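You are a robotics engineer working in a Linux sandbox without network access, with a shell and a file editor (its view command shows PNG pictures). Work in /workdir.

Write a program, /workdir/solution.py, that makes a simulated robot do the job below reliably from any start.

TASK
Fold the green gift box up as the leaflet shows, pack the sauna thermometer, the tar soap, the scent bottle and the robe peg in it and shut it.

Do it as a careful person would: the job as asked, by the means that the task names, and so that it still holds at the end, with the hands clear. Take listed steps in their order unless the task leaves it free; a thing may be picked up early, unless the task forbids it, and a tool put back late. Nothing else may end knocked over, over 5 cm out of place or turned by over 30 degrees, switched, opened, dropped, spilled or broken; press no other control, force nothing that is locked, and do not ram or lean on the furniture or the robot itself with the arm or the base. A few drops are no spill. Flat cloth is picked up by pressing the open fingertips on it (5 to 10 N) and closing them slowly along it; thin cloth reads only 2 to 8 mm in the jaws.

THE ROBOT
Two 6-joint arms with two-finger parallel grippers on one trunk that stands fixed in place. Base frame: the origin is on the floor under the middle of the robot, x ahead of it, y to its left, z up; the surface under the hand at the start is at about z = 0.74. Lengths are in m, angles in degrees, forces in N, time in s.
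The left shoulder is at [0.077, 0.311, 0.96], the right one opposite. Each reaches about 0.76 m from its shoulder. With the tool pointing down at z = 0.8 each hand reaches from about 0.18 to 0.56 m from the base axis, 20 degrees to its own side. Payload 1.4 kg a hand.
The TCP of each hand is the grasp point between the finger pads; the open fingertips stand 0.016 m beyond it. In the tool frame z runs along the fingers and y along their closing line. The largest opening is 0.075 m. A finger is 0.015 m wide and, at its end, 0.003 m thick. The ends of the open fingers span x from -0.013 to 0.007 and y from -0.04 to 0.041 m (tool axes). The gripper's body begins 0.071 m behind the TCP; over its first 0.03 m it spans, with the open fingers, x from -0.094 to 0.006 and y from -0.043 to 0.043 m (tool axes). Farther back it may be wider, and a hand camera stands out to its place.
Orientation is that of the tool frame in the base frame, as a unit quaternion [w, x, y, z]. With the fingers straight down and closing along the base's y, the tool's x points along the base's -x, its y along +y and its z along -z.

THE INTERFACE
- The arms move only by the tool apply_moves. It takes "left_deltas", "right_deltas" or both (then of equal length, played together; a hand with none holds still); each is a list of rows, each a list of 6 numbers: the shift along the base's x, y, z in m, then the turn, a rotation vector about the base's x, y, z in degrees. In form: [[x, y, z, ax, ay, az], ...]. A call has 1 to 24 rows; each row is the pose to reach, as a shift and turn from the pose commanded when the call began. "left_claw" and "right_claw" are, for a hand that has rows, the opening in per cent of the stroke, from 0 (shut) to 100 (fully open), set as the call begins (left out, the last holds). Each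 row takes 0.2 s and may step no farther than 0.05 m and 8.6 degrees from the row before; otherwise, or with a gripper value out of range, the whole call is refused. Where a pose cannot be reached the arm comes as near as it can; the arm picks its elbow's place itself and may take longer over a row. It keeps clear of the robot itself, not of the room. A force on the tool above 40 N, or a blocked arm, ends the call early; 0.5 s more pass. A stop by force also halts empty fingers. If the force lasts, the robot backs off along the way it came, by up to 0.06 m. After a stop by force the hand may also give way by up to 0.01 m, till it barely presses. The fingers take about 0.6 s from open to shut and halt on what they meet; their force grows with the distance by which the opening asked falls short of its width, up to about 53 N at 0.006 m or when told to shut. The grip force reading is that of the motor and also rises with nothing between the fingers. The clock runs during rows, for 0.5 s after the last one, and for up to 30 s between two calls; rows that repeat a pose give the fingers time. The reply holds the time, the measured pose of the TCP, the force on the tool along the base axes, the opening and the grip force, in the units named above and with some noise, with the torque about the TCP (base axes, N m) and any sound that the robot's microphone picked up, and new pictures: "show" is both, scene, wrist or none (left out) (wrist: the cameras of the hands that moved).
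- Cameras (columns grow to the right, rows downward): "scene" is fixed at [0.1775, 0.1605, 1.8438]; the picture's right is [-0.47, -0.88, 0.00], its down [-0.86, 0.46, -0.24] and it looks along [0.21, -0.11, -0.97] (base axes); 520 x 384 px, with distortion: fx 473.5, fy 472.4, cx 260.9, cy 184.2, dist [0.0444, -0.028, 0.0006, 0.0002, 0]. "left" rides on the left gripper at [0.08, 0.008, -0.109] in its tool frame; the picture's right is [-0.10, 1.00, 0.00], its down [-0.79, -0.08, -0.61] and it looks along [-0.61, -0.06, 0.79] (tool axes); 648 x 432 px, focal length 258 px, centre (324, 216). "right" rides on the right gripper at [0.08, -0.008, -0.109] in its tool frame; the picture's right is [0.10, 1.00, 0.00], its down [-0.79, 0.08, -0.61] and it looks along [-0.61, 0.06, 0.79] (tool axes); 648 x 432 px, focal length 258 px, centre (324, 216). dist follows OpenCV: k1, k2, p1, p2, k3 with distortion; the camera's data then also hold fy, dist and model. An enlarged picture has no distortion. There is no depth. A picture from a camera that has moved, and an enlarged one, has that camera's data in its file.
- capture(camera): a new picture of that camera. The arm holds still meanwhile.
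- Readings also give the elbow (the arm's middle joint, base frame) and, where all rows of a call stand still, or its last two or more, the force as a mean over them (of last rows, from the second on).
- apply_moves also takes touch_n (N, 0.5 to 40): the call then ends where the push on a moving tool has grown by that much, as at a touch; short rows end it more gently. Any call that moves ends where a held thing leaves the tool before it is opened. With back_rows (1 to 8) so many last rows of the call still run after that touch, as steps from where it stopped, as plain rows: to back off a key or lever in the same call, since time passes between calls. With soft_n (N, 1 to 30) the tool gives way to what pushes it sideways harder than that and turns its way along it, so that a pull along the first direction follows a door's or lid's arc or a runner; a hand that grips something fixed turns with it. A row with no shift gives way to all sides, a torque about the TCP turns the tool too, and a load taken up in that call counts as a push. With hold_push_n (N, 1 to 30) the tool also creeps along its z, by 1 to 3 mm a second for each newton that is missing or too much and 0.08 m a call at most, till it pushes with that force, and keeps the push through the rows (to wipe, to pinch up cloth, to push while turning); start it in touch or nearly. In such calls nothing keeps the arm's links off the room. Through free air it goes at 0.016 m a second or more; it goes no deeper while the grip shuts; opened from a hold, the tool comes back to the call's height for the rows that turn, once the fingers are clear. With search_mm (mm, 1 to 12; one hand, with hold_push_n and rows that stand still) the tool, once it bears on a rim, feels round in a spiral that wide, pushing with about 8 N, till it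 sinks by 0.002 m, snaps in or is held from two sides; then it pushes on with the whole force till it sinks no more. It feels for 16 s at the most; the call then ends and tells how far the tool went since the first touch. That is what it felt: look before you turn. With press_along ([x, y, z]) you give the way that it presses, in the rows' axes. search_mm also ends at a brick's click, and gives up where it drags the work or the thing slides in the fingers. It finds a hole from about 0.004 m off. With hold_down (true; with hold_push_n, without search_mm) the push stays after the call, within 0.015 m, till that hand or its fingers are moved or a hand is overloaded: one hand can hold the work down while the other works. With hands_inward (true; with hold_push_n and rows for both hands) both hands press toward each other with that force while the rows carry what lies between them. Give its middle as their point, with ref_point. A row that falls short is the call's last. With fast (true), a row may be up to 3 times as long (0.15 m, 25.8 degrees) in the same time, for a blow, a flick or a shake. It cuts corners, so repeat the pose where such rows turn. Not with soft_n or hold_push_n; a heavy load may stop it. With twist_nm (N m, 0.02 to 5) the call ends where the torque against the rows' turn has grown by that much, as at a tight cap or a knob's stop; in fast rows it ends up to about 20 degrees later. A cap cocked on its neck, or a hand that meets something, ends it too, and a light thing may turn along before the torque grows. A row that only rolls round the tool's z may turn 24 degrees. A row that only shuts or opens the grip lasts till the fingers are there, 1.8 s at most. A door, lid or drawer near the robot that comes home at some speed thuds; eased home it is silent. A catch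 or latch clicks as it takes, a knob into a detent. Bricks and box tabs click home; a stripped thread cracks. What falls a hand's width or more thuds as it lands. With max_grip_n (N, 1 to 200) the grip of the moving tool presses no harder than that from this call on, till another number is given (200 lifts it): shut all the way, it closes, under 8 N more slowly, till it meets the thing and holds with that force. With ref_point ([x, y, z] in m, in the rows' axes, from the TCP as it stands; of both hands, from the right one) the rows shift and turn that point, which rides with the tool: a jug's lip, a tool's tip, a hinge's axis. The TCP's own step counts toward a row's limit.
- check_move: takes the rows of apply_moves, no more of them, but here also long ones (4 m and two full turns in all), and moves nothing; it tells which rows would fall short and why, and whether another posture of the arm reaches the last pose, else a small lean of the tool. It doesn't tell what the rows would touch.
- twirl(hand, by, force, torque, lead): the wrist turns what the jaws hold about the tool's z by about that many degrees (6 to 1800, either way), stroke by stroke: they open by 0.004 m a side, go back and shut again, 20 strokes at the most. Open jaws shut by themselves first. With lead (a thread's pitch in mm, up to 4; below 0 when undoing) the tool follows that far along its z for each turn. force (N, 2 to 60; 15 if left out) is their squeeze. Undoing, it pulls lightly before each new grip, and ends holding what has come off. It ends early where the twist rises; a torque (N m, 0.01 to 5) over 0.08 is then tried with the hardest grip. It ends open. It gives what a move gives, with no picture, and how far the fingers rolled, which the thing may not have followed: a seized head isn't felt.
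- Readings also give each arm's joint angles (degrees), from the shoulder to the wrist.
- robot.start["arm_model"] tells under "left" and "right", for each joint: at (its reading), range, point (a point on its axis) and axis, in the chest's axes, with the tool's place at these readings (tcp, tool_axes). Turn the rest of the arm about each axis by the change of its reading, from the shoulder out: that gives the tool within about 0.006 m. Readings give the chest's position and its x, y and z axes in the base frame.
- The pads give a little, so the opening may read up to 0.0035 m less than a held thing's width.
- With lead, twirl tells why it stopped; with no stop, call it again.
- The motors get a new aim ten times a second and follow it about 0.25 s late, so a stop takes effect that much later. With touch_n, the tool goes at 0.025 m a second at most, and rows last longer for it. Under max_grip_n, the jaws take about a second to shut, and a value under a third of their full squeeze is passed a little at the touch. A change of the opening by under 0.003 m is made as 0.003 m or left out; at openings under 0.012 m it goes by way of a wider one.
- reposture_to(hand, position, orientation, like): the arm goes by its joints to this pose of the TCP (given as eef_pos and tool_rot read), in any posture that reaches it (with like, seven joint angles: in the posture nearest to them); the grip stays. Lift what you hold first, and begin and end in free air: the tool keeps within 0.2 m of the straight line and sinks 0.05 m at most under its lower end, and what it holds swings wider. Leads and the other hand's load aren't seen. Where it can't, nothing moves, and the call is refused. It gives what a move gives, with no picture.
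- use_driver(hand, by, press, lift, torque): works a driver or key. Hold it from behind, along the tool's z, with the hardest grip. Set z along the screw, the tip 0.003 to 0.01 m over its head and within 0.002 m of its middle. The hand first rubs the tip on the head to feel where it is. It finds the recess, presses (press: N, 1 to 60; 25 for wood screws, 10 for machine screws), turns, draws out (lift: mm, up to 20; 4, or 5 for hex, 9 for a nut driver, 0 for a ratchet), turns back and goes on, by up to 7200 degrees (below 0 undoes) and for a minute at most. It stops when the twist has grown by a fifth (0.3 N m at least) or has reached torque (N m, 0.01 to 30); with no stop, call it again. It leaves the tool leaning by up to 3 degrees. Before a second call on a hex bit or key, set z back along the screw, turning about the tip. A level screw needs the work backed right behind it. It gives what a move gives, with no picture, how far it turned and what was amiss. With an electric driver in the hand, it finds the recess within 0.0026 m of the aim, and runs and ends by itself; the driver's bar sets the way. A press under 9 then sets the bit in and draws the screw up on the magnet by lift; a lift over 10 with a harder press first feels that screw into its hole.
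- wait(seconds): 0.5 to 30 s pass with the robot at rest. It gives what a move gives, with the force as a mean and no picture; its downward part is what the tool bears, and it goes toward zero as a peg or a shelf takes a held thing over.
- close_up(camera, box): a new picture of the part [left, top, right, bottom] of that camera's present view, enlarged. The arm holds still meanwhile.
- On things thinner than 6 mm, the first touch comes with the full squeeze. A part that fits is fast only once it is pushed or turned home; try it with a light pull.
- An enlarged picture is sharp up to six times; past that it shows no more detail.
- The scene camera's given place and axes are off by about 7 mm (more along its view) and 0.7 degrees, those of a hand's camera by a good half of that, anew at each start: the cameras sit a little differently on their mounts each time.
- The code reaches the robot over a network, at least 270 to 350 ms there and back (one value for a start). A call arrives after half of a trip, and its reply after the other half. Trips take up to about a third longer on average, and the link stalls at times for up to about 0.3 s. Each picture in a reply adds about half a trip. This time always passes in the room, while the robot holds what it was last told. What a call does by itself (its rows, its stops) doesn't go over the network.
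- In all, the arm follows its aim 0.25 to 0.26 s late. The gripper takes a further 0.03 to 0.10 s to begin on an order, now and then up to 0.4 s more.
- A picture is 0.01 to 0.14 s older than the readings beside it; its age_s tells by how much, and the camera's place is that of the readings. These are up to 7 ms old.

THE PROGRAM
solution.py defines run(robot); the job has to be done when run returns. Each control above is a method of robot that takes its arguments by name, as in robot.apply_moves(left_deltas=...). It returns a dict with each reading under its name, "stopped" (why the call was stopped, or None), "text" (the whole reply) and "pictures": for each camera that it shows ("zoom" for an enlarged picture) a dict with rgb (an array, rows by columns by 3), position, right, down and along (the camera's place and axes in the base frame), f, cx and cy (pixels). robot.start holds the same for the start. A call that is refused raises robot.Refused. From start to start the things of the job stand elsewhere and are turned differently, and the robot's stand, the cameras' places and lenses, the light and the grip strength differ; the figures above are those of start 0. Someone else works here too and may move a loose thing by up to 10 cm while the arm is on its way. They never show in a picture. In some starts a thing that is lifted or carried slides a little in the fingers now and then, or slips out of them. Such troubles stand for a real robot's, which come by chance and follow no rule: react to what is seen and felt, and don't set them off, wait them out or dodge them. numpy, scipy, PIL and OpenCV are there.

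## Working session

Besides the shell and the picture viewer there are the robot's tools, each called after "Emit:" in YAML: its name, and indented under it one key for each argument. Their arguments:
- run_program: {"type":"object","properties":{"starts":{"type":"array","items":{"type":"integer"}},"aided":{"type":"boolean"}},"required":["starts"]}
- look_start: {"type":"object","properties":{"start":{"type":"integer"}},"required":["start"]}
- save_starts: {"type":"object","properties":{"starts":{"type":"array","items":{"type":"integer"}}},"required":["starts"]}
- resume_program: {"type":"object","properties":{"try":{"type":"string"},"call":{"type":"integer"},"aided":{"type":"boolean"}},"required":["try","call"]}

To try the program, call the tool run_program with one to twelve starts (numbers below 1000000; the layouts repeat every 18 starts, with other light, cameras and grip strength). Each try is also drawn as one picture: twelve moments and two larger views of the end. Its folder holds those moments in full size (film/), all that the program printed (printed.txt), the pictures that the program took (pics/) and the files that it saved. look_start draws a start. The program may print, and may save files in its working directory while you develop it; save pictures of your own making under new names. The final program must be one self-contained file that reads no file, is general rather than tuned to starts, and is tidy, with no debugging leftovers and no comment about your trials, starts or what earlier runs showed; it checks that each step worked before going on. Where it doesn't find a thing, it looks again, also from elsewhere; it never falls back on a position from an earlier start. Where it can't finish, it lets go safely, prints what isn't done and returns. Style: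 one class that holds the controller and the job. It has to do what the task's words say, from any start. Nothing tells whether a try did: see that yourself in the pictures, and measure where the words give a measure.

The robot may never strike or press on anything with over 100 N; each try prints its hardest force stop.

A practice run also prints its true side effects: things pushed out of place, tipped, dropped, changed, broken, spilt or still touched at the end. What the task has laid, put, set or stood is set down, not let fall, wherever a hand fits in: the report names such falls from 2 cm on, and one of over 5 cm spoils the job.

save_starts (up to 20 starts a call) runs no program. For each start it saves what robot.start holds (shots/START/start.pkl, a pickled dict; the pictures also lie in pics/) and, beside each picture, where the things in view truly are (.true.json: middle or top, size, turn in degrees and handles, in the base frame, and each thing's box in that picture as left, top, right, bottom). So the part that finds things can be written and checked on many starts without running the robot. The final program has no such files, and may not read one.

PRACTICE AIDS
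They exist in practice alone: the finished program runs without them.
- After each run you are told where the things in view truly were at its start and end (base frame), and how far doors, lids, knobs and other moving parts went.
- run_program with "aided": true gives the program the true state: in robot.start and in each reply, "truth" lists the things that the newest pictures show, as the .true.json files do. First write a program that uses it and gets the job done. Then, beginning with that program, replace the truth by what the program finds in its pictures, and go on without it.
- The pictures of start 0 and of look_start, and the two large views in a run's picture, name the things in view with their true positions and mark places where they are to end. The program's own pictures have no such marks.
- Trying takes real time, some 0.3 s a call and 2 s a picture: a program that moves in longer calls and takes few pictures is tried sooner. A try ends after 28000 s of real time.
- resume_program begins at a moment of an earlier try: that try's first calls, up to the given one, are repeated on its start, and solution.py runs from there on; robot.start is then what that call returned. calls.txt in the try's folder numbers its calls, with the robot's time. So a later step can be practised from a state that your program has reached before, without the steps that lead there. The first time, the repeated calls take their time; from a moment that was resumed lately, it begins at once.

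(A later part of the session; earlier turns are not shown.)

```bash
cd /workdir; cat src/50_fold.py src/70_job.py
```

```text
    # ------------------------------------------------------------------ folding the outer panels

    def crease(self, name, along=0, finger=1, lean=0):
        """A crease on the table as a hand works at it: x points out over the flat panel and z up.

        finger is 1 if the finger on the tool's +y is the outer one; lean is about the closing line.
        """
        panel = PANELS[name]
        out = np.cross(Z, panel.axis)
        frame = pose(np.stack([out, np.cross(Z, out), Z], 1), panel.pivot * [1, 1, 0] + np.abs(panel.axis) * along)
        rim = PANELS['inner wall' if name == 'wall top' else name].outline
        return SimpleNamespace(frame=self.box @ frame, finger=finger, lean=lean,
                               length=(rim @ out[:2]).max() - panel.pivot @ out)

    @staticmethod
    def pad(crease, side, out, up, width, roll, force=(0, 0), torque=0):
        """An aim that puts the outer (side 1) or inner (side -1) fingertip at a spot by a crease."""
        turn = rotation(Y * roll) @ rotation(X * crease.lean) @ np.stack([Y * crease.finger, X * crease.finger, -Z], 1)
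        spot = [out, 0, up + .007 * abs(sincos(crease.lean)[0])]
        frame = crease.frame @ pose(turn, spot) @ shift(0, -side * crease.finger * width / 2, 0)
        return pushing(frame, crease.frame[:3, ::2] @ force, apply(crease.frame, spot), -crease.frame[:3, 1] * torque)

    def nip(self, name, hand, *where, inset=.018, press=22, roll=-26):
        """Lifts a flat panel's edge: one finger presses inside the crease and the hand rolls over it."""
        crease = self.crease(name, *where)
        span = inset + crease.length
        opening = min(STROKE, span + .008)

        def aim(width, roll, force=0, torque=0, up=CARD):
            return self.pad(crease, -1, -inset, up, width, roll, (-2 * (torque > 0), -force), torque)

        self.approach({hand: aim(opening, -5)[0]}, {hand: opening})
        self.go(hand, aim(opening, 2.5, up=.008), aim(opening, 2.5), aim(opening, 2.5, press))
        self.go(hand, aim(span + .001, 3, press), jaw=span - .016, grip=7, hold=1)
        self.go(hand, aim(span, 3, press), grip=10.5)
        width = self.arms[hand].width
        self.go(hand, aim(width, 3, press), aim(width, -2, press, .2), aim(width - .001, roll / 2, press - 1, .3),
                aim(width - .003, roll, press - 5, .3), grip=16, step=.03, turn=7, ramp=9)
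        self.go(hand, aim(STROKE, -8, 8), aim(STROKE, -5, up=.008), aim(STROKE, -5, up=.07),
                jaw=STROKE, grip=200, step=.02, turn=8)
        self.angles[name] = 12

    def holding(self, recipe):
        return tool(apply(self.box, [*recipe.spot, CARD]), *recipe.hold)

    def hold_down(self, hand, spot, force):
        self.go(hand, lifted(spot, .005), spot, pushing(spot, -Z * force), step=.02)

    def lift_off(self, hand):
        spot = self.goal(hand)
        self.go(hand, spot, lifted(spot, .08), step=.025, ramp=8)

    def sweep(self, name, end):
        """Sweeps a raised panel over to an angle with the outer finger, while the other hand holds the box."""
        recipe, start = EDGES[name], max(10, self.angles[name])
        hand, crease = recipe.sweep[0], self.crease(name, *recipe.sweep[1:])
        spot, depth = self.holding(recipe), min(.012, crease.length * sincos(start)[0])

        def step(aims, jaw=None, force=recipe.force, **options):
            holds = [pushing(spot, -Z * force - .4 * wrench[:3] * [1, 1, 0]) for _, wrench in aims]
            self.move({hand: aims, OTHER[hand]: holds}, jaw and {hand: jaw}, **{'step': .01, 'ramp': 3, **options})

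        def edge(angle, force, gap=0, below=depth):
            sin, cos = sincos(angle)
            return self.pad(crease, 1, crease.length * cos + gap, crease.length * sin - below, STROKE, recipe.rolls[0], force)

        def arc(angle, push, below):
            sin, cos = sincos(angle)
            return edge(angle, (-push * cos - 4 * sin, 4 * cos - push * sin), 0, max(depth, below))

        def face(angle, force):
            sin, cos = sincos(angle)
            radius = crease.length - .01
            return self.pad(crease, 1, radius * cos + CARD / 2 * sin, radius * sin + CARD / 2 * (1 - cos), .03,
                            np.interp(angle, (90, 150), (0, recipe.rolls[1])), (-force * sin, force * cos))

        self.approach({hand: edge(start, (0, 0), .008)[0], OTHER[hand]: spot}, {hand: STROKE, OTHER[hand]: 0})
        self.hold_down(OTHER[hand], spot, recipe.force)
        step([edge(start, (0, 0), .008, depth - .002), edge(start, (0, -1), .007), edge(start, (-3, -1))]
             + ([edge(start, (-6.5, -1))] if start < 45 else []), step=.015)
        rise = [arc(*stop) for stop in ((15, 8, 0), (25, 6.5, 0), (35, 4, .004), (50, 2.5, .008), (65, 1, .01), (80, 0, .01))
                if stop[0] > start + 3]
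        for aims, ramp in ((rise[:2], 1.5), (rise[2:], 3)):
            if aims:
                step(aims, ramp=ramp)
        angle, force = max(80, start), min(5, recipe.push)
        for _ in range(7):
            ahead = min(end, angle + 38)
            step([face((angle + ahead) / 2, force), face(ahead, force if ahead < end else max(force, recipe.push))], .03,
                 recipe.force * (.75 if ahead < 125 else .5))
            out, _, up = apply(inverse(crease.frame) @ self.tip(hand), Y * crease.finger * self.arms[hand].width / 2)
            angle = heading([out, up - .007 * abs(sincos(crease.lean)[0])]) % 360
            if ahead == end and angle > end - 12:
                break
            force = np.clip(force + (ahead - angle) * .09, 3, 12)
        self.wait(3)
        self.angles[name] = np.interp(end, *SPRING_BACK)
        self.angles.update({ear: -40 for ear in EARS if PANELS[ear].parent == name})
        back = [face(angle, 0) for angle in np.linspace(end - 15, self.angles[name] - 20, 4)]
        step(back + [pushing(self.raised(hand, shift(*crease.frame[:3, 0] * .006) @ back[-1][0], .08), np.zeros(3))],
             force=.4 * recipe.force, step=.015, ramp=6)
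        self.lift_off(OTHER[hand])

    def fold_edge(self, name):
        """Folds an outer panel so far over that it springs back to where it should rest."""
        recipe = EDGES[name]
        low, wish = recipe.rest
        end = np.interp(wish, *SPRING_BACK[::-1])
        self.loose = [name] + [other for other, panel in PANELS.items() if panel.parent == name]

        def fold():
            nonlocal end
            self.place_box(recipe.station)
            if self.angles[name] < 20:
                self.nip(name, *recipe.nip)
                self.observe()
            elif self.angles[name] > wish - 30:
                end = min(172, end + (wish - self.angles[name]) / .65)
            if self.angles[name] > 4:
                self.sweep(name, end)

        self.achieve(f'the {name} is not folded up', fold, lambda: self.angles[name] >= low, tries=8)

    # ------------------------------------------------------------------ the ears and the front wall

    def steadying(self, hand):
        """Where a hand holds the blank down while the other works at the far end of the floor."""
        return self.over_box([0, .185, CARD]) if hand == R else self.over_box([0, -.16, CARD], -90, 20, -90)

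    def at_ear(self, name, angle, force=0, gap=.006):
        """An aim for the shut fingertips on the outer face of an ear that is folded by an angle."""
        panel, postures = PANELS[name], np.transpose(EARS[name][1])
        frame = panel_frames({panel.parent: 90, name: angle})[name]
        spot = np.copysign([.1015 + np.interp(angle, (0, 70), (.012, .03)),
                            abs(panel.pivot[1]) + np.interp(angle, (10, 70), (.05, .038))], panel.outline[0])
        turns = (np.interp(angle, postures[0], values) for values in postures[1:])
        return pushing(self.over_box(apply(frame, [*spot, -gap]), *turns), (self.box @ frame)[:3, 2] * force)

    def fold_ear(self, name):
        hand, aim = EARS[name][0], partial(self.at_ear, name)
        start, spot = min(self.angles[name] - 3, -45) if self.angles[name] < 40 else 0, self.steadying(OTHER[hand])
        self.approach({hand: aim(start, 0, .022)[0], OTHER[hand]: spot}, {hand: 0, OTHER[hand]: STROKE})
        self.hold_down(OTHER[hand], spot, 15)
        self.go(hand, aim(start, 0, .022), *map(aim, np.linspace(start, 0, 4)))
        self.go(hand, *(aim(angle, .7) for angle in (*range(15, 166, 15), 170)), step=.012)
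        self.wait(2)
        self.go(hand, aim(140), lifted(aim(130)[0], .04))
        self.lift_off(OTHER[hand])
        self.angles[name] = 92

    def nudge(self, name):
        """Pushes a side upright, where the friction in its crease holds it."""
        sign, inward = np.sign(PANELS[name].pivot[0]), 1 if self.angles[name] < 90 else -1

        def aim(gap, force=0):
            out = .048 * sincos(90 + 3 * inward)[1] + (.006 + gap) * inward
            return pushing(self.over_box([sign * (.1015 + out), .05 if inward > 0 else .02, .038], 70, 10 - 10 * sign, 70),
                           self.box[:3, 0] * -sign * inward * force)

        self.approach({R: aim(.025)[0], L: self.steadying(L)}, {R: 0, L: STROKE})
        self.hold_down(L, self.steadying(L), 15)
        self.go(R, aim(.025), aim(.012), aim(0, 1.5), step=.01, hold=1)
        self.go(R, aim(.02), lifted(aim(.02)[0], .04))
        self.lift_off(L)
        self.angles[name] = 90

    def fold_ears(self, end):
        """Folds in the two ears of the far or the near side, and sets that side upright."""
        def fold(name):
            self.place_box(end + ' ears')
            self.fold_ear(name)

        self.loose = [*SIDES_UP, *EARS]
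        for name in (end + ' front ear', end + ' back ear'):
            self.achieve(f'the {name} is not folded in', partial(fold, name), lambda: self.angles[name] > 78)
        self.achieve(None, partial(self.nudge, end + ' side'), lambda: 86 < self.angles[end + ' side'] < 92.6, tries=3)

    def at_front(self, side, out, up, width, roll, force=(0, 0)):
        """An aim for the left hand's outer or inner fingertip by the front crease; lengths are in mm."""
        return self.pad(self.crease('front wall'), side, out / 1000, up / 1000, width / 1000, roll, force)

    def go_front(self, *aims, jaw=None, **options):
        """Moves the left hand at the front wall, where it does no harm if the card slips in the fingers."""
        step, hold = partial(self.go, L, *aims, jaw=jaw and jaw / 1000), (self.goal(R), self.arms[R].wrench)
        options = {'step': .012, 'ramp': 3, **options}
        try:
            step(**options)
        except RuntimeError as trouble:
            if 'left the tool' not in str(trouble):
                raise
            self.anchor(L)
            self.anchor(R)
            self.go(R, hold)
            step(**options)

    def front_spot(self, name, y):
        """How far a spot on the front panels is from the front crease, in mm, and its angle from the table."""
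        _, y, z = apply(panel_frames(self.angles)[name], [0, y, 0]) - PANELS['front wall'].pivot * [1, 1, 0]
        return 1000 * np.hypot(y, z), heading([-y, z])

    def hook_front(self, radius, start, end):
        """Gets the outer finger under a spot of the front panels and lifts it round the front crease."""
        def aim(angle, push, lift, gap=0):
            sin, cos = sincos(angle)
            below = np.clip(radius * sin - 2.5, 0, 10)
            roll = np.interp(angle, (20, 90), (36, 28))
            return self.at_front(1, radius * cos - below * .65 * cos + 2 * sin + gap, radius * sin - below, 75, roll,
                                 (-push * cos - lift * sin, lift * cos - push * sin))

        lift, low = 230 / radius, -1 if start < 10 else 0
        self.approach({L: aim(start, 0, 0, 16)[0], R: self.floor_hold()}, {L: STROKE, R: 0})
        self.hold_down(R, self.floor_hold(), 20)
        self.go_front(aim(start, 0, 0, 16), aim(start, 0, low, 12), aim(start, 3, low), aim(start, 4, 1))
        self.go_front(*(aim(angle, np.interp(angle, (10, 50), (3.5, 0)), lift) for angle in np.linspace(start, end, 8)[1:]))
        return aim

    def floor_hold(self):
        return self.over_box([0, .045, CARD], 0, 28, 90)

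    def over_front(self, angle, width, roll=0, force=6, radius=33):
        """An aim for the inner fingertip on the inner wall, when that is rolled over by an angle."""
        (sin, cos), (top_sin, top_cos) = sincos(angle), sincos(min(90, .72 * angle))
        return self.at_front(-1, 1.5 * cos - 6.7 * top_sin - radius * sin, 49.6 + 6.7 * top_cos + radius * cos + 1.5 * sin,
                             width, roll, (-force * cos, -force * sin))

    def lift_front(self):
        """Gives the flat front wall its first fold."""
        self.nip('wall top', L, .022, inset=.016, press=24, roll=-30)
        self.observe()
        radius, start = self.front_spot('inner wall', -.183)
        aim = self.hook_front(radius, max(3.5, start), 70)
        self.go_front(aim(55, 0, 1), aim(40, 0, 0), aim(25, 0, 0, 12), lifted(aim(25, 0, 0, 18)[0], .07), step=.02)
        self.lift_off(R)
        self.angles.update(zip(FRONT, (27, 10, 2)))

    def raise_front(self):
        """Raises the front wall by the inner wall's end and gets the fingers either side of its top."""
        def arc(angle, push, gap=0):
            sin, cos = sincos(angle)
            return self.at_front(-1, radius * cos + 3.5 + gap, radius * sin - min(17, angle / 3), 0, 20,
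                                 (-push, push * cos / 3))

        radius, start = self.front_spot('inner wall', -.183)
        self.approach({L: arc(start, 0, 15)[0], R: self.floor_hold()}, {L: 0, R: 0})
        self.hold_down(R, self.floor_hold(), 20)
        self.go_front(arc(start, 0, 15), arc(start, 1),
                      *(arc(angle, 3) for angle in np.linspace(start, 80 + start - self.angles['front wall'], 7)[1:]))
        self.go_front(self.over_front(max(25, self.curl() + 10), 0, 15, 4, 28))
        self.go_front(self.over_front(60, 46, 15, 5, 30), jaw=46, step=.02)
        for angle, roll in ((75, 22), (90, 16)):
            self.go_front(self.over_front(angle, 46, roll), jaw=46, grip=20)

    def raise_curled_front(self):
        """Raises a front wall whose top is already curled, and reaches over the inner wall's end."""
        self.hook_front(*self.front_spot('wall top', -.131), 90)
        steep = np.interp(self.curl(), (30, 90), (66, 32))
        for up, width, roll in ((41, 75, steep), (41, 64, steep), (41, 54, steep), (41, 44, steep), (36, 44, 24)):
            self.go_front(self.at_front(1, 2, up, width, roll, (-3, 0)), jaw=width, grip=20)

    def curl(self):
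        return self.angles['wall top'] + self.angles['inner wall']

    def astride(self, roll, press=0, up=22):
        return self.at_front(0, -3.5, up, 0, roll, (0, -press))

    def roll_front(self):
        """Rolls the inner wall down over the ears and draws it down till its tabs click into their slots."""
        step, astride, clicks = self.go_front, self.astride, self.clicks
        for angle, width, roll in ((105, 43, 10), (120, 41, 4), (135, 35, 0), (150, 27, 0)):
            step(self.over_front(angle, width, roll, np.clip((angle - self.curl()) / 13, 0, 6)), jaw=width)
            if self.tip(L)[2, 3] > self.goal(L)[2, 3] + .014:
                raise RuntimeError('the inner wall is caught')
        step(self.over_front(165, 18, 0, 4), jaw=18, hold=1)
        step(self.at_front(-1, -16, 17, 18, 0), jaw=0, grip=200, hold=8)
        for _ in range(4):
            step(astride(12), jaw=0, hold=2)
            step(astride(0, 6), hold=1)
            step(astride(-12, 12), hold=2)
            step(astride(-8, 4), astride(0), astride(6), jaw=16, hold=1)
            if self.clicks > clicks + 1:
                break
        step(astride(0), jaw=24, hold=1)
        step(astride(0, 0, 65))
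        self.lift_off(R)
        self.angles.update(dict.fromkeys(FRONT, 90 if self.clicks > clicks else 45))

    def press_front(self):
        """Presses the rolled wall home."""
        self.approach({L: self.astride(0, 0, 51)[0]}, {L: 0})
        self.go_front(self.astride(0, 5, 51), self.astride(0, 21, 51), hold=3)
        self.go_front(self.astride(0, 0, 51), self.astride(0, 0, 70), ramp=6)
        self.loose = ['front wall']
        self.angles.update(dict.fromkeys(FRONT, 90))

    def fold_front(self):
        def stands():
            return self.angles['front wall'] > 72

        def act():
            self.loose = FRONT
            self.place_box('near ears')
            if stands():
                self.press_front()
            elif self.front_spot('inner wall', -.183)[1] < 20:
                self.lift_front()
            else:
                self.raise_front() if self.curl() < 32 else self.raise_curled_front()
                self.roll_front()

        self.loose = FRONT
        self.achieve('the front wall is not locked', act, lambda: stands() and self.loose != FRONT, tries=8)

    # ------------------------------------------------------------------ the job

    def attempt(self, act):
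        """Does something, and lets go if it goes wrong; tells whether it went well."""
        try:
            act()
            return True
        except RuntimeError as trouble:
            self.note(trouble)
            self.let_go()
            return False

    def insist(self, act):
        if not any(self.attempt(act) for _ in range(3)):
            raise Unfinished('the arms are hindered')

    def achieve(self, failure, act, done, tries=5, look=True):
        """Acts and looks again till something is done; with no failure named, the job goes on without it."""
        for _ in range(tries):
            if done():
                return
            self.attempt(act)
            if look:
                self.insist(self.observe)
        if failure and not done():
            raise Unfinished(failure)

    def note(self, trouble):
        print('Trying again:', trouble)

    def locate_blank(self):
        """Finds the blank and the leaflet roughly; gives the photos that show them."""
        for further in (False, True, False):
            survey = self.survey(further)
            self.box = self.find_blank(survey)
            if self.box is not None:
                self.leaflet = self.find_leaflet(survey)
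                return survey
        raise Unfinished('the flat box is nowhere to be seen')

    def look_around(self):
        """Finds the blank, calibrates the arms on it, and maps the table."""
        survey = self.locate_blank()
        if self.box[1, 1] > 0:
            self.leaflet = None
            self.set_up_arms(mirrored=True)
            self.let_go()
            survey = self.locate_blank()
        chance = np.random.default_rng(0)
        for last in (False, False, True):
            self.park(L, R)
            photos = [photo for hand in SIDE for photo in self.blank_photos(hand, 10, chance)]
            agreeing = [self.calibrate(photos, most) for most in (60, 30, 8)]
            if agreeing[-1] >= 17 or last:
                break
            survey = self.locate_blank()
        self.first_box, self.leaflet = self.box, self.find_leaflet(survey)
        self.map_table(survey + photos)
        self.search(list(THINGS), survey)
        self.stations = {station: self.plan_station(station) for station in STATIONS}

    def steps(self):
        return [self.look_around, self.clear_table, self.observe,
                partial(self.fold_edge, 'far side'), partial(self.fold_edge, 'near side'),
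                partial(self.fold_ears, 'far'), partial(self.fold_ears, 'near'), self.fold_front,
                partial(self.fold_edge, 'far wing'), partial(self.fold_edge, 'near wing'), partial(self.fold_edge, 'flap'),
                partial(self.place_box, 'lid'), *(partial(self.pack, name) for name in THINGS),
                self.close_lid, partial(self.park, L, R)]

    def run(self):
        try:
            for step in self.steps():
                self.insist(step)
        except (Unfinished, self.robot.Refused) as trouble:
            self.let_go()
            print('The job is not finished:', trouble)
```

```bash
cd /workdir; cat src/35_things.py src/40_handle.py
```

```text
    # ------------------------------------------------------------------ seeing the things

    @staticmethod
    def toned(photo):
        """Where a photo shows green card, and its tones with wood in place of the card."""
        if not hasattr(photo, 'card'):
            photo.card = np.float32(greenness(photo.rgb) > .04)
            photo.tones = tones(np.where(photo.card[..., None], WOOD, photo.rgb))
        return photo.card, photo.tones

    def likeness(self, look, photo, guesses, blur, distance):
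        """How well a photo shows a thing's looks at each guess (x, y, yaw), with details under blur left out."""
        (card, image), grain = self.toned(photo), distance / FOCAL
        image = cv2.GaussianBlur(image, (0, 0), blur / grain)
        known = sample(cv2.GaussianBlur(look.image, (0, 0), 1000 * np.hypot(blur, .8 * grain)), look.spots)
        sin, cos = sincos(guesses[:, 2])
        turns = np.array([[cos, sin], [-sin, cos]]).transpose(2, 0, 1) * np.diag(self.flip)[:2, None]
        points = look.points[:, :2] @ turns + guesses[:, None, :2]
        points = np.dstack([points, np.broadcast_to(TABLE + look.points[:, 2], points.shape[:2])])
        pixels = np.clip(project(apply(inverse(self.camera(photo)), points)), -99, 999)
        seen, card = np.float32(in_picture(pixels) * sample(self.unhidden(photo), pixels)), sample(card, pixels)
        weights = (seen * look.weights)[..., None]
        weights /= weights.sum(1, keepdims=True) + 1e-6
        found, known = ((part - (part * weights).sum(1, keepdims=True)) * np.sqrt(weights)
                        for part in (sample(image, pixels), known))
        match = 2 * (found * known).sum((1, 2)) / ((found ** 2 + known ** 2).sum((1, 2)) + .004)
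        match += .1 * card[:, ~look.own].mean(1) - .7 * np.maximum(card[:, look.own].mean(1) - .1, 0)
        return match * np.minimum(.4 + .8 * seen[:, look.own].mean(1), 1)

    def refine(self, name, photo, guess):
        """The likeness and the guess (x, y, yaw) at which a photo shows the thing best, near a first guess."""
        steps = np.array(list(product((-1, 0, 1), (-1, 0, 1), (0,) if THINGS[name].round else (-1500, 0, 1500))))
        eye = apply(inverse(on_table(*guess) @ self.flip), self.camera(photo)[:3, 3])
        look = looks(THINGS[name], eye, 2)
        for size in (.004, .004, .003, .002, .0012, .0007, .0004):
            scores = self.likeness(look, photo, guess + steps * size, .001 + .6 * size, np.linalg.norm(eye))
            guess = guess + steps[scores.argmax()] * size
        return scores.max(), guess

    def spot_thing(self, name, photo, area):
        """The likeness and the guess (x, y, yaw) at which a photo shows the thing best, in an area of cells."""
        model, eye, light = THINGS[name], self.camera(photo)[:3, 3], self.toned(photo)[1][..., 0]
        contrast = cv2.GaussianBlur(np.abs(light - cv2.blur(light, (61, 61))), (0, 0), 7)
        contrast, seen = self.from_above(photo, contrast, .022)
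        contrast = (contrast * (seen & area & self.steep(photo)))[::2, ::2].ravel()
        if not contrast.any():
            return 0, np.zeros(3)
        places = GRID[::2, ::2, :2].reshape(-1, 2)[np.argsort(-contrast)[:min(1000, np.count_nonzero(contrast))]]
        guesses = np.array([[*place, yaw] for place in places for yaw in range(0, 1 if model.round else 360, 15)])
        look = looks(model, Z, 5)
        scores = np.concatenate([self.likeness(look, photo, part, .0025, 1.25 * (eye[2] - TABLE))
                                 for part in np.array_split(guesses, 1 + len(guesses) // 2000)])
        found = []
        for _ in range(5):
            guess = guesses[scores.argmax()]
            scores[(np.abs(guesses - guess) < [.02, .02, 40]).all(1)] = -1
            found.append(self.refine(name, photo, guess))
        return max(found, key=lambda entry: entry[0])

    def find_thing(self, name, photos, around=None):
        """The thing's pose on the table or around a place, or None."""
        area = self.room > 0 if around is None else np.linalg.norm(GRID - around, axis=2) < .14
        for other, place in self.things.items():
            if other != name and place is not None:
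                area &= np.linalg.norm(GRID - place[:3, 3], axis=2) > .03
        scores, guesses = map(np.array, zip(*(self.spot_thing(name, photo, area) for photo in photos)))
        near = np.linalg.norm(guesses[:, None, :2] - guesses[:, :2], axis=2) < .03
        best = np.argmax(near @ np.maximum(scores - .66, 0) ** 2 + scores / 1000)
        self.last_score = scores[best]
        return on_table(*guesses[best]) if scores[best] > .68 else None

    def search(self, names, photos=None):
        """Notes where these things lie; those that one survey doesn't show are sought in others."""
        photos = photos or self.survey()
        for further in (True, False, None):
            self.things.update({name: self.find_thing(name, photos) for name in names})
            names = [name for name in names if self.things[name] is None]
            if not names or further is None:
                break
            photos = self.survey(further)
            self.map_table(photos)
        if names:
            raise Unfinished(f'the {names[0]} is nowhere to be seen')

    # ------------------------------------------------------------------ placing the box

    def over_box(self, place, yaw=0, tilt=0, toward=0):
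        """A hand's pose at a place in the box frame; the turns count from the box's far side."""
        return self.box @ tool(place, yaw + 180, tilt, toward + 180)

    def outermost_aims(self, station):
        """The hands and their aims that need the most room at a station."""
        for name, recipe in EDGES.items():
            if recipe.station == station:
                nip, sweep = self.crease(name, *recipe.nip[1:]), self.crease(name, *recipe.sweep[1:])
                yield from ((recipe.nip[0], self.pad(nip, -1, -.018, CARD, .065, roll, (0, -22))) for roll in (3, -26))
                yield recipe.sweep[0], self.pad(sweep, 1, sweep.length + .008, 0, STROKE, recipe.rolls[0], (0, -1))
                yield OTHER[recipe.sweep[0]], pushing(self.holding(recipe), -Z * recipe.force)
        for name, (hand, _) in EARS.items():
            if name.split()[0] + ' ears' == station:
                yield from ((hand, self.at_ear(name, *where)) for where in ((-45, 0, .022), (-15,), (0,), (30,), (90,), (150,)))
                yield OTHER[hand], pushing(self.steadying(OTHER[hand]), -Z * 15)

    def lack_of_room(self, hand, aim):
        """How much room a hand lacks at an aim: to the leaflet, to the platform or in its own joints."""
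        joints = self.solve(hand, aim[0], spare=3)
        if joints is None:
            return .05
        return max(.012 - self.off_leaflet(self.body(hand, joints)),
                   1.5 * (.02 - self.off_platform(hand, self.ahead(hand, joints, aim[1]))),
                   (joints[2] - 150) / 500, (45 - joints[2]) / 1000,
                   (apart(self.forward(hand, joints), aim[0])[1] - 6) / 1000)

    def plan_station(self, station):
        """The pose nearest to the wished one at which the box rests on the table and the hands have room."""
        (wish, angles), now = STATIONS[station], self.box
        frames = panel_frames(angles)
        corners = np.vstack([apply(frames[name], face) for name, (face, _) in zip(PANELS, POLYGONS)])
        props = [(x, y, 0) for x, y in (*product((-.08, .08), (-.07, .07)), (0, .2), (0, -.17))]
        changes = (np.array(list(np.ndindex(31, 21, 9))) - [22, 10, 4]) * [.005, .015, 4]
        costs = ((changes / (.01, .03, 4)) ** 2).sum(1)
        best, least = None, np.inf
        for cost, change in zip(np.sort(costs), changes[np.argsort(costs)]):
            self.box = on_table(*wish + change)
            lacks = chain([.022 - self.room[cells(apply(self.box, props))].min(),
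                           .008 - self.off_leaflet(np.pad(apply(self.box, corners), ((0, 0), (0, 1))))],
                          starmap(self.lack_of_room, self.outermost_aims(station)))
            while cost < least and (lack := next(lacks, None)) is not None:
                cost += (max(lack, 0) / .0015) ** 2
            if cost < least:
                best, least = self.box, cost
        self.box = now
        return best

    def plan_slide(self, hand, end):
        """A pose in the box frame at which a hand can slide the flat blank to its end pose, or None."""
        halfway = blend(self.box, end, .5)
        spots = (.26, .22, .17) if hand == R else (-.04,) if self.angles['front wall'] > 10 else (-.15, -.1, -.04)
        for tilt, y, x in product((0, 20, 35), spots, (0, -.05, .05)):
            place = apply(halfway, [x, y, CARD + .007 * sincos(tilt)[0]])
            yaw = heading(place - SHOULDER[hand])
            touch = inverse(halfway) @ tool(place, yaw, tilt, yaw)
            if all(self.reaches(hand, box @ touch, .025) and self.room[cells((box @ touch)[:3, 3])] > .015
                   for box in (self.box, end)):
                return touch
        return None

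    def slide_blank(self, target):
        """Slides the flat blank toward a pose under the shut fingertips, of both hands if they reach."""
        distance, angle = apart(self.box, target)
        most = min(1.2, .13 / (distance + .004 * angle))
        for hands, part in product(((L, R), (L,), (R,)), (most, most / 2, most / 4)):
            end = blend(self.box, target, part)
            touches = {hand: self.plan_slide(hand, end) for hand in hands}
            if all(touch is not None for touch in touches.values()):
                break
        else:
            raise RuntimeError('no hand can slide the box')
        starts, ends = ({hand: box @ touch for hand, touch in touches.items()} for box in (self.box, end))
        shifts = {hand: (ends[hand] - starts[hand])[:3, 3] for hand in hands}
        longest = np.linalg.norm(list(shifts.values()), axis=1).max()
        presses = {hand: -Z * (2 + 4 * np.linalg.norm(shifts[hand]) / longest) for hand in hands}
        forces = {hand: presses[hand] + 3.2 * shifts[hand] / longest for hand in hands}
        self.approach(starts, dict.fromkeys(hands, 0))
        self.move({hand: [lifted(starts[hand], .004), pushing(starts[hand], presses[hand])] for hand in hands},
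                  step=.02, ramp=3)
        self.move({hand: [pushing(blend(self.box, end, part) @ touches[hand], forces[hand]) for part in (0, .25, .5, .75, 1)]
                   for hand in hands}, step=.008, turn=3, hold=1)
        self.box = blend(self.box, end, .8)
        self.move({hand: [pushing(aim, presses[hand]), aim, self.raised(hand, aim, .07)] for hand, aim in ends.items()},
                  step=.02)

    def wall_grip(self, name, *where):
        """A hand's pose astride a wall that stands."""
        sin, cos = sincos(self.angles[name])
        return self.pad(self.crease(name, *where), 1, .024 * cos / sin - .003 * (name == 'front wall'), .024, 0, 0)[0]

    def shift_box(self, target):
        """Slides the box toward a pose, by one of its walls where a hand can grip one."""
        walls = ['front wall'] if self.angles['inner wall'] > 75 else [name for name in SIDES_UP if self.angles[name] > 70]
        for part, lean, hand, wall, along, finger in product((1, .5, .25), (0, 17, -17), SIDE, walls, (0, -.045, .045), (1, -1)):
            start, end = self.wall_grip(wall, along, finger, lean), blend(self.box, target, part)
            stops = [blend(self.box, end, part) @ inverse(self.box) @ start for part in (0, .33, .67, 1)]
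            if all(self.reaches(hand, lifted(stop, up), .005) for stop in stops[::3] for up in (0, .04)):
                break
        else:
            return self.slide_blank(target)
        self.approach({hand: start}, {hand: .03})
        self.go(hand, start)
        self.go(hand, start, jaw=0, grip=25, hold=2)
        self.go(hand, *stops, step=.015, turn=3, hold=1)
        self.box = end
        self.go(hand, stops[-1], stops[-1], jaw=.028, grip=200, hold=2)
        self.go(hand, self.raised(hand, stops[-1], .08), step=.02)

    def place_box(self, station):
        target = self.stations[station]
        self.achieve(None, lambda: self.shift_box(target), lambda: np.less(apart(self.box, target), (.006, 2.5)).all(), 8)

    def approach(self, aims, jaws, height=.07):
        """Brings hands over their aims at the box; a hand with no aim goes aside."""
        self.travel({hand: self.raised(hand, aims[hand], height) if hand in aims else self.rest(hand)
                     for hand in SIDE}, jaws, hold=1)
        self.check_box(next(iter(aims)))

    # ------------------------------------------------------------------ handling the things

    def packed(self, name):
        x, y, _ = apply(inverse(self.box), self.things[name][:3, 3])
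        return abs(x) < .1 and abs(y) < .08 and self.angles['inner wall'] > 60

    def free_room(self, name):
        """For each cell, how much room the thing would have there."""
        room = np.minimum(self.room, ndimage.distance_transform_edt(1 - self.footprint(self.box, self.angles)) * CELL)
        for other, place in self.things.items():
            if other != name:
                room = np.minimum(room, np.linalg.norm(GRID - place[:3, 3], axis=2) - THINGS[other].radius)
        return room - THINGS[name].radius

    def plan_carry(self, name, targets, lift, tilts):
        """The best hand, its pose in the thing's frame, the thing's goal and the lift, or None."""
        model, place, plans = THINGS[name], self.things[name], []
        for tilt, yaw, hand in product(tilts, range(0, 360, 30 if model.round else 180), SIDE):
            def reachable(frame):
                return all(self.reaches(hand, lifted(frame @ grip, up)) for up in (0, lift))

            grip = tool(model.grip + Z * .007 * abs(sincos(tilt)[0]), yaw, tilt, yaw)
            if np.linalg.norm(place[:3, 3] - SHOULDER[hand]) < .62 and reachable(place):
                twist = np.abs(self.solve(hand, place @ grip) - self.arms[hand].home)[5] / 400
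                for cost, spot, turn in targets(hand):
                    goal = pose(rotation(Z * (turn - yaw)), spot)
                    if reachable(goal):
                        plans.append((cost + abs(tilt) / 100 + twist, hand, grip, goal, lift))
                        break
        return min(plans, key=lambda plan: plan[0])[1:] if plans else None

    def plan_pull(self, name):
        """The hand, and its pose on top of a thing that no hand can grip."""
        top = apply(self.things[name], THINGS[name].grip * [2, 0, 0] + Z * THINGS[name].top)
        for tilt, hand, turn in product((20, 0, -20, 30, -35, 40, 50), SIDE, (0, -25, 25, -50, 50)):
            yaw = heading(top - SHOULDER[hand]) + turn
            touch = tool(top, yaw, tilt, yaw) @ shift(-.007 * np.sign(tilt), 0, 0)
            if self.reaches(hand, touch, 0) and self.reaches(hand, lifted(touch, .04), 0):
                return hand, inverse(self.things[name]) @ touch, None, .04
        raise Unfinished(f'the {name} lies out of reach')

    def pull(self, name, hand, touch):
        """Draws a thing nearer under the shut fingertips."""
        start = self.things[name][:3, 3]
        room = self.free_room(name)

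        def cost(end):
            squeeze = np.maximum(.01 - room[cells(np.linspace(start, end, 8)[2:])], 0)
            return abs(np.linalg.norm(end - SHOULDER[hand]) - .42) + 4 * squeeze.mean() + 4 * squeeze[-1]

        ends = [start + rotation(Z * turn) @ X * far for turn in range(0, 360, 15) for far in (.06, .1, .14, .18)]
        end = next(end for end in sorted(ends, key=cost) + [start] if self.reaches(hand, shift(*end - start) @ touch, 0))
        aim, drag = shift(*end - start) @ touch, 1.5 * unit(end - start + Z * 1e-4)
        self.go(hand, lifted(touch, .006), touch, pushing(touch, -4 * Z), jaw=0, ramp=2)
        self.go(hand, pushing(touch, drag - 4 * Z), pushing(aim, drag - 4 * Z), aim, lifted(aim, .04), step=.01)
        self.things[name] = shift(*end - start) @ self.things[name]

    def carry(self, name, hand, grip, goal, lift):
        model, start = THINGS[name], self.things[name] @ grip
        self.go(hand, lifted(start, .035), start, jaw=model.width + .026)
        self.go(hand, start, jaw=0, grip=25, hold=3)
        if abs(self.arms[hand].width - model.width) > .007:
            raise RuntimeError(f'the {name} is not in the fingers')
        grip = lifted(grip, self.tip(hand)[2, 3] - start[2, 3])
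        end = goal @ grip
        self.go(hand, lifted(start, lift))
        self.travel({hand: lifted(end, lift)}, height=end[2, 3] - TABLE + lift, grip=None, step=.025, hold=2)
        self.things[name] = goal
        self.set_down(hand, shift(*-self.slip(name, hand, grip)) @ end)

    def slip(self, name, hand, grip):
        """How far a held thing is seen to be from where the fingers should hold it."""
        due = self.tip(hand) @ inverse(grip)
        score, seen = self.refine(name, self.photo(hand, due[2, 3] - TABLE), np.r_[due[:2, 3], heading(due[:, 0])])
        self.last_score = score
        return np.r_[seen[:2] - due[:2, 3], 0] * (score > .58)

    def set_down(self, hand, end):
        """Lowers a held thing till it stands, a little aside if it meets something on the way, and lets it go."""
        for aside in ((0, 0), (0, -.005), (0, .005), (.005, 0), (-.005, 0), (0, 0)):
            spot = shift(*self.box[:3, :2] @ aside) @ end
            self.go(hand, lifted(spot, .033), lifted(spot, .008), step=.012, hold=1)
            if self.tip(hand)[2, 3] < end[2, 3] + .017:
                break
            self.go(hand, lifted(spot, .033))
        self.go(hand, pushing(spot, -2 * Z), step=.004, hold=1)
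        self.go(hand, spot, jaw=self.arms[hand].width + .009, grip=200, hold=2)
        self.go(hand, lifted(spot, .03), self.raised(hand, spot, .08), step=.012)

    def parking(self, name, hand):
        """Free spots off the box's way for a thing: the cost, the place and the hand's yaw there."""
        reach = np.linalg.norm(GRID - SHOULDER[hand], axis=2)
        cost = (np.linalg.norm(GRID - self.things[name][:3, 3], axis=2) / 4 + 3 * np.maximum(reach - .42, 0)
                + 8 * np.maximum(.05 - self.free_room(name), 0) + 9 * (reach < .27)
                + 9 * ((GRID[..., 0] < .29) & (np.abs(GRID[..., 1]) < .53))
                + 20 * np.maximum(THINGS[name].radius + .055 - self.aside, 0))[::5, ::5].ravel()
        places = GRID[::5, ::5].reshape(-1, 3)
        return [(cost[index], places[index], heading(places[index] - SHOULDER[hand])) for index in np.argsort(cost)[:25]]

    def bring(self, name, slot=None):
        """Takes a thing to its slot, else to a free spot, else draws it nearer; it is looked at before and after."""
        for _ in range(4):
            place = self.things[name]
            hand, grip, goal, lift = (slot and self.plan_carry(name, slot, .066, (0, 15))
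                                      or self.plan_carry(name, cache(partial(self.parking, name)), .042, (0, -15, 15, 30, -30, 40))
                                      or self.plan_pull(name))
            self.travel({hand: self.raised(hand, place @ grip, .09), OTHER[hand]: self.rest(OTHER[hand])},
                        {hand: STROKE}, hold=2)
            self.look_at(name, hand)
            if (np.less(apart(place, self.things[name]), (.02, 15)).all()
                    and all(self.solve(hand, lifted(self.things[name] @ grip, up)) is not None for up in (0, lift))):
                break
        else:
            raise RuntimeError(f'the {name} is seen in another place each time')
        if goal is None:
            self.pull(name, hand, self.things[name] @ grip)
        else:
            self.carry(name, hand, grip, goal, lift)
        self.go(hand, self.raised(hand, self.goal(hand), .12), jaw=STROKE, hold=2)
        self.look_at(name, hand)

    def look_at(self, name, hand):
        """Notes where a thing lies that should be under a hand."""
        place = self.find_thing(name, [self.photo(hand)], self.things[name][:3, 3])
        if place is None:
            self.search([name])
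        else:
            self.things[name] = place

    def clear_table(self):
        """Moves the things aside that lie where the box will be worked on."""
        stops = [self.box, *self.stations.values()]
        used = sum(self.footprint(blend(start, end, part), angles) for part in (.25, .5, .75, 1)
                   for start, end, (_, angles) in zip(stops, stops[1:], STATIONS.values()))
        self.aside = ndimage.distance_transform_edt(used == 0) * CELL

        def margin(name):
            return self.aside[cells(self.things[name][:3, 3])] - THINGS[name].radius

        for name in sorted(THINGS, key=margin, reverse=True):
            self.achieve(f'the {name} is in the way', lambda: self.bring(name), lambda: margin(name) > .035, look=False)

    def pack(self, name):
        def slot(hand):
            yaw = heading(-self.box[:, 0]) - (0 if THINGS[name].round else 90 * SIDE[hand])
            return [(0, apply(self.box, [*SLOTS[name], CARD]), yaw)]

        def done():
            place = inverse(self.box) @ self.things[name]
            askew = 0 if THINGS[name].round else abs(place[0, 0])
            return np.linalg.norm(place[:2, 3] - SLOTS[name]) < .014 and askew < .3

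        self.loose = []
        self.achieve(f'the {name} is not packed', lambda: self.bring(name, slot), done)
```

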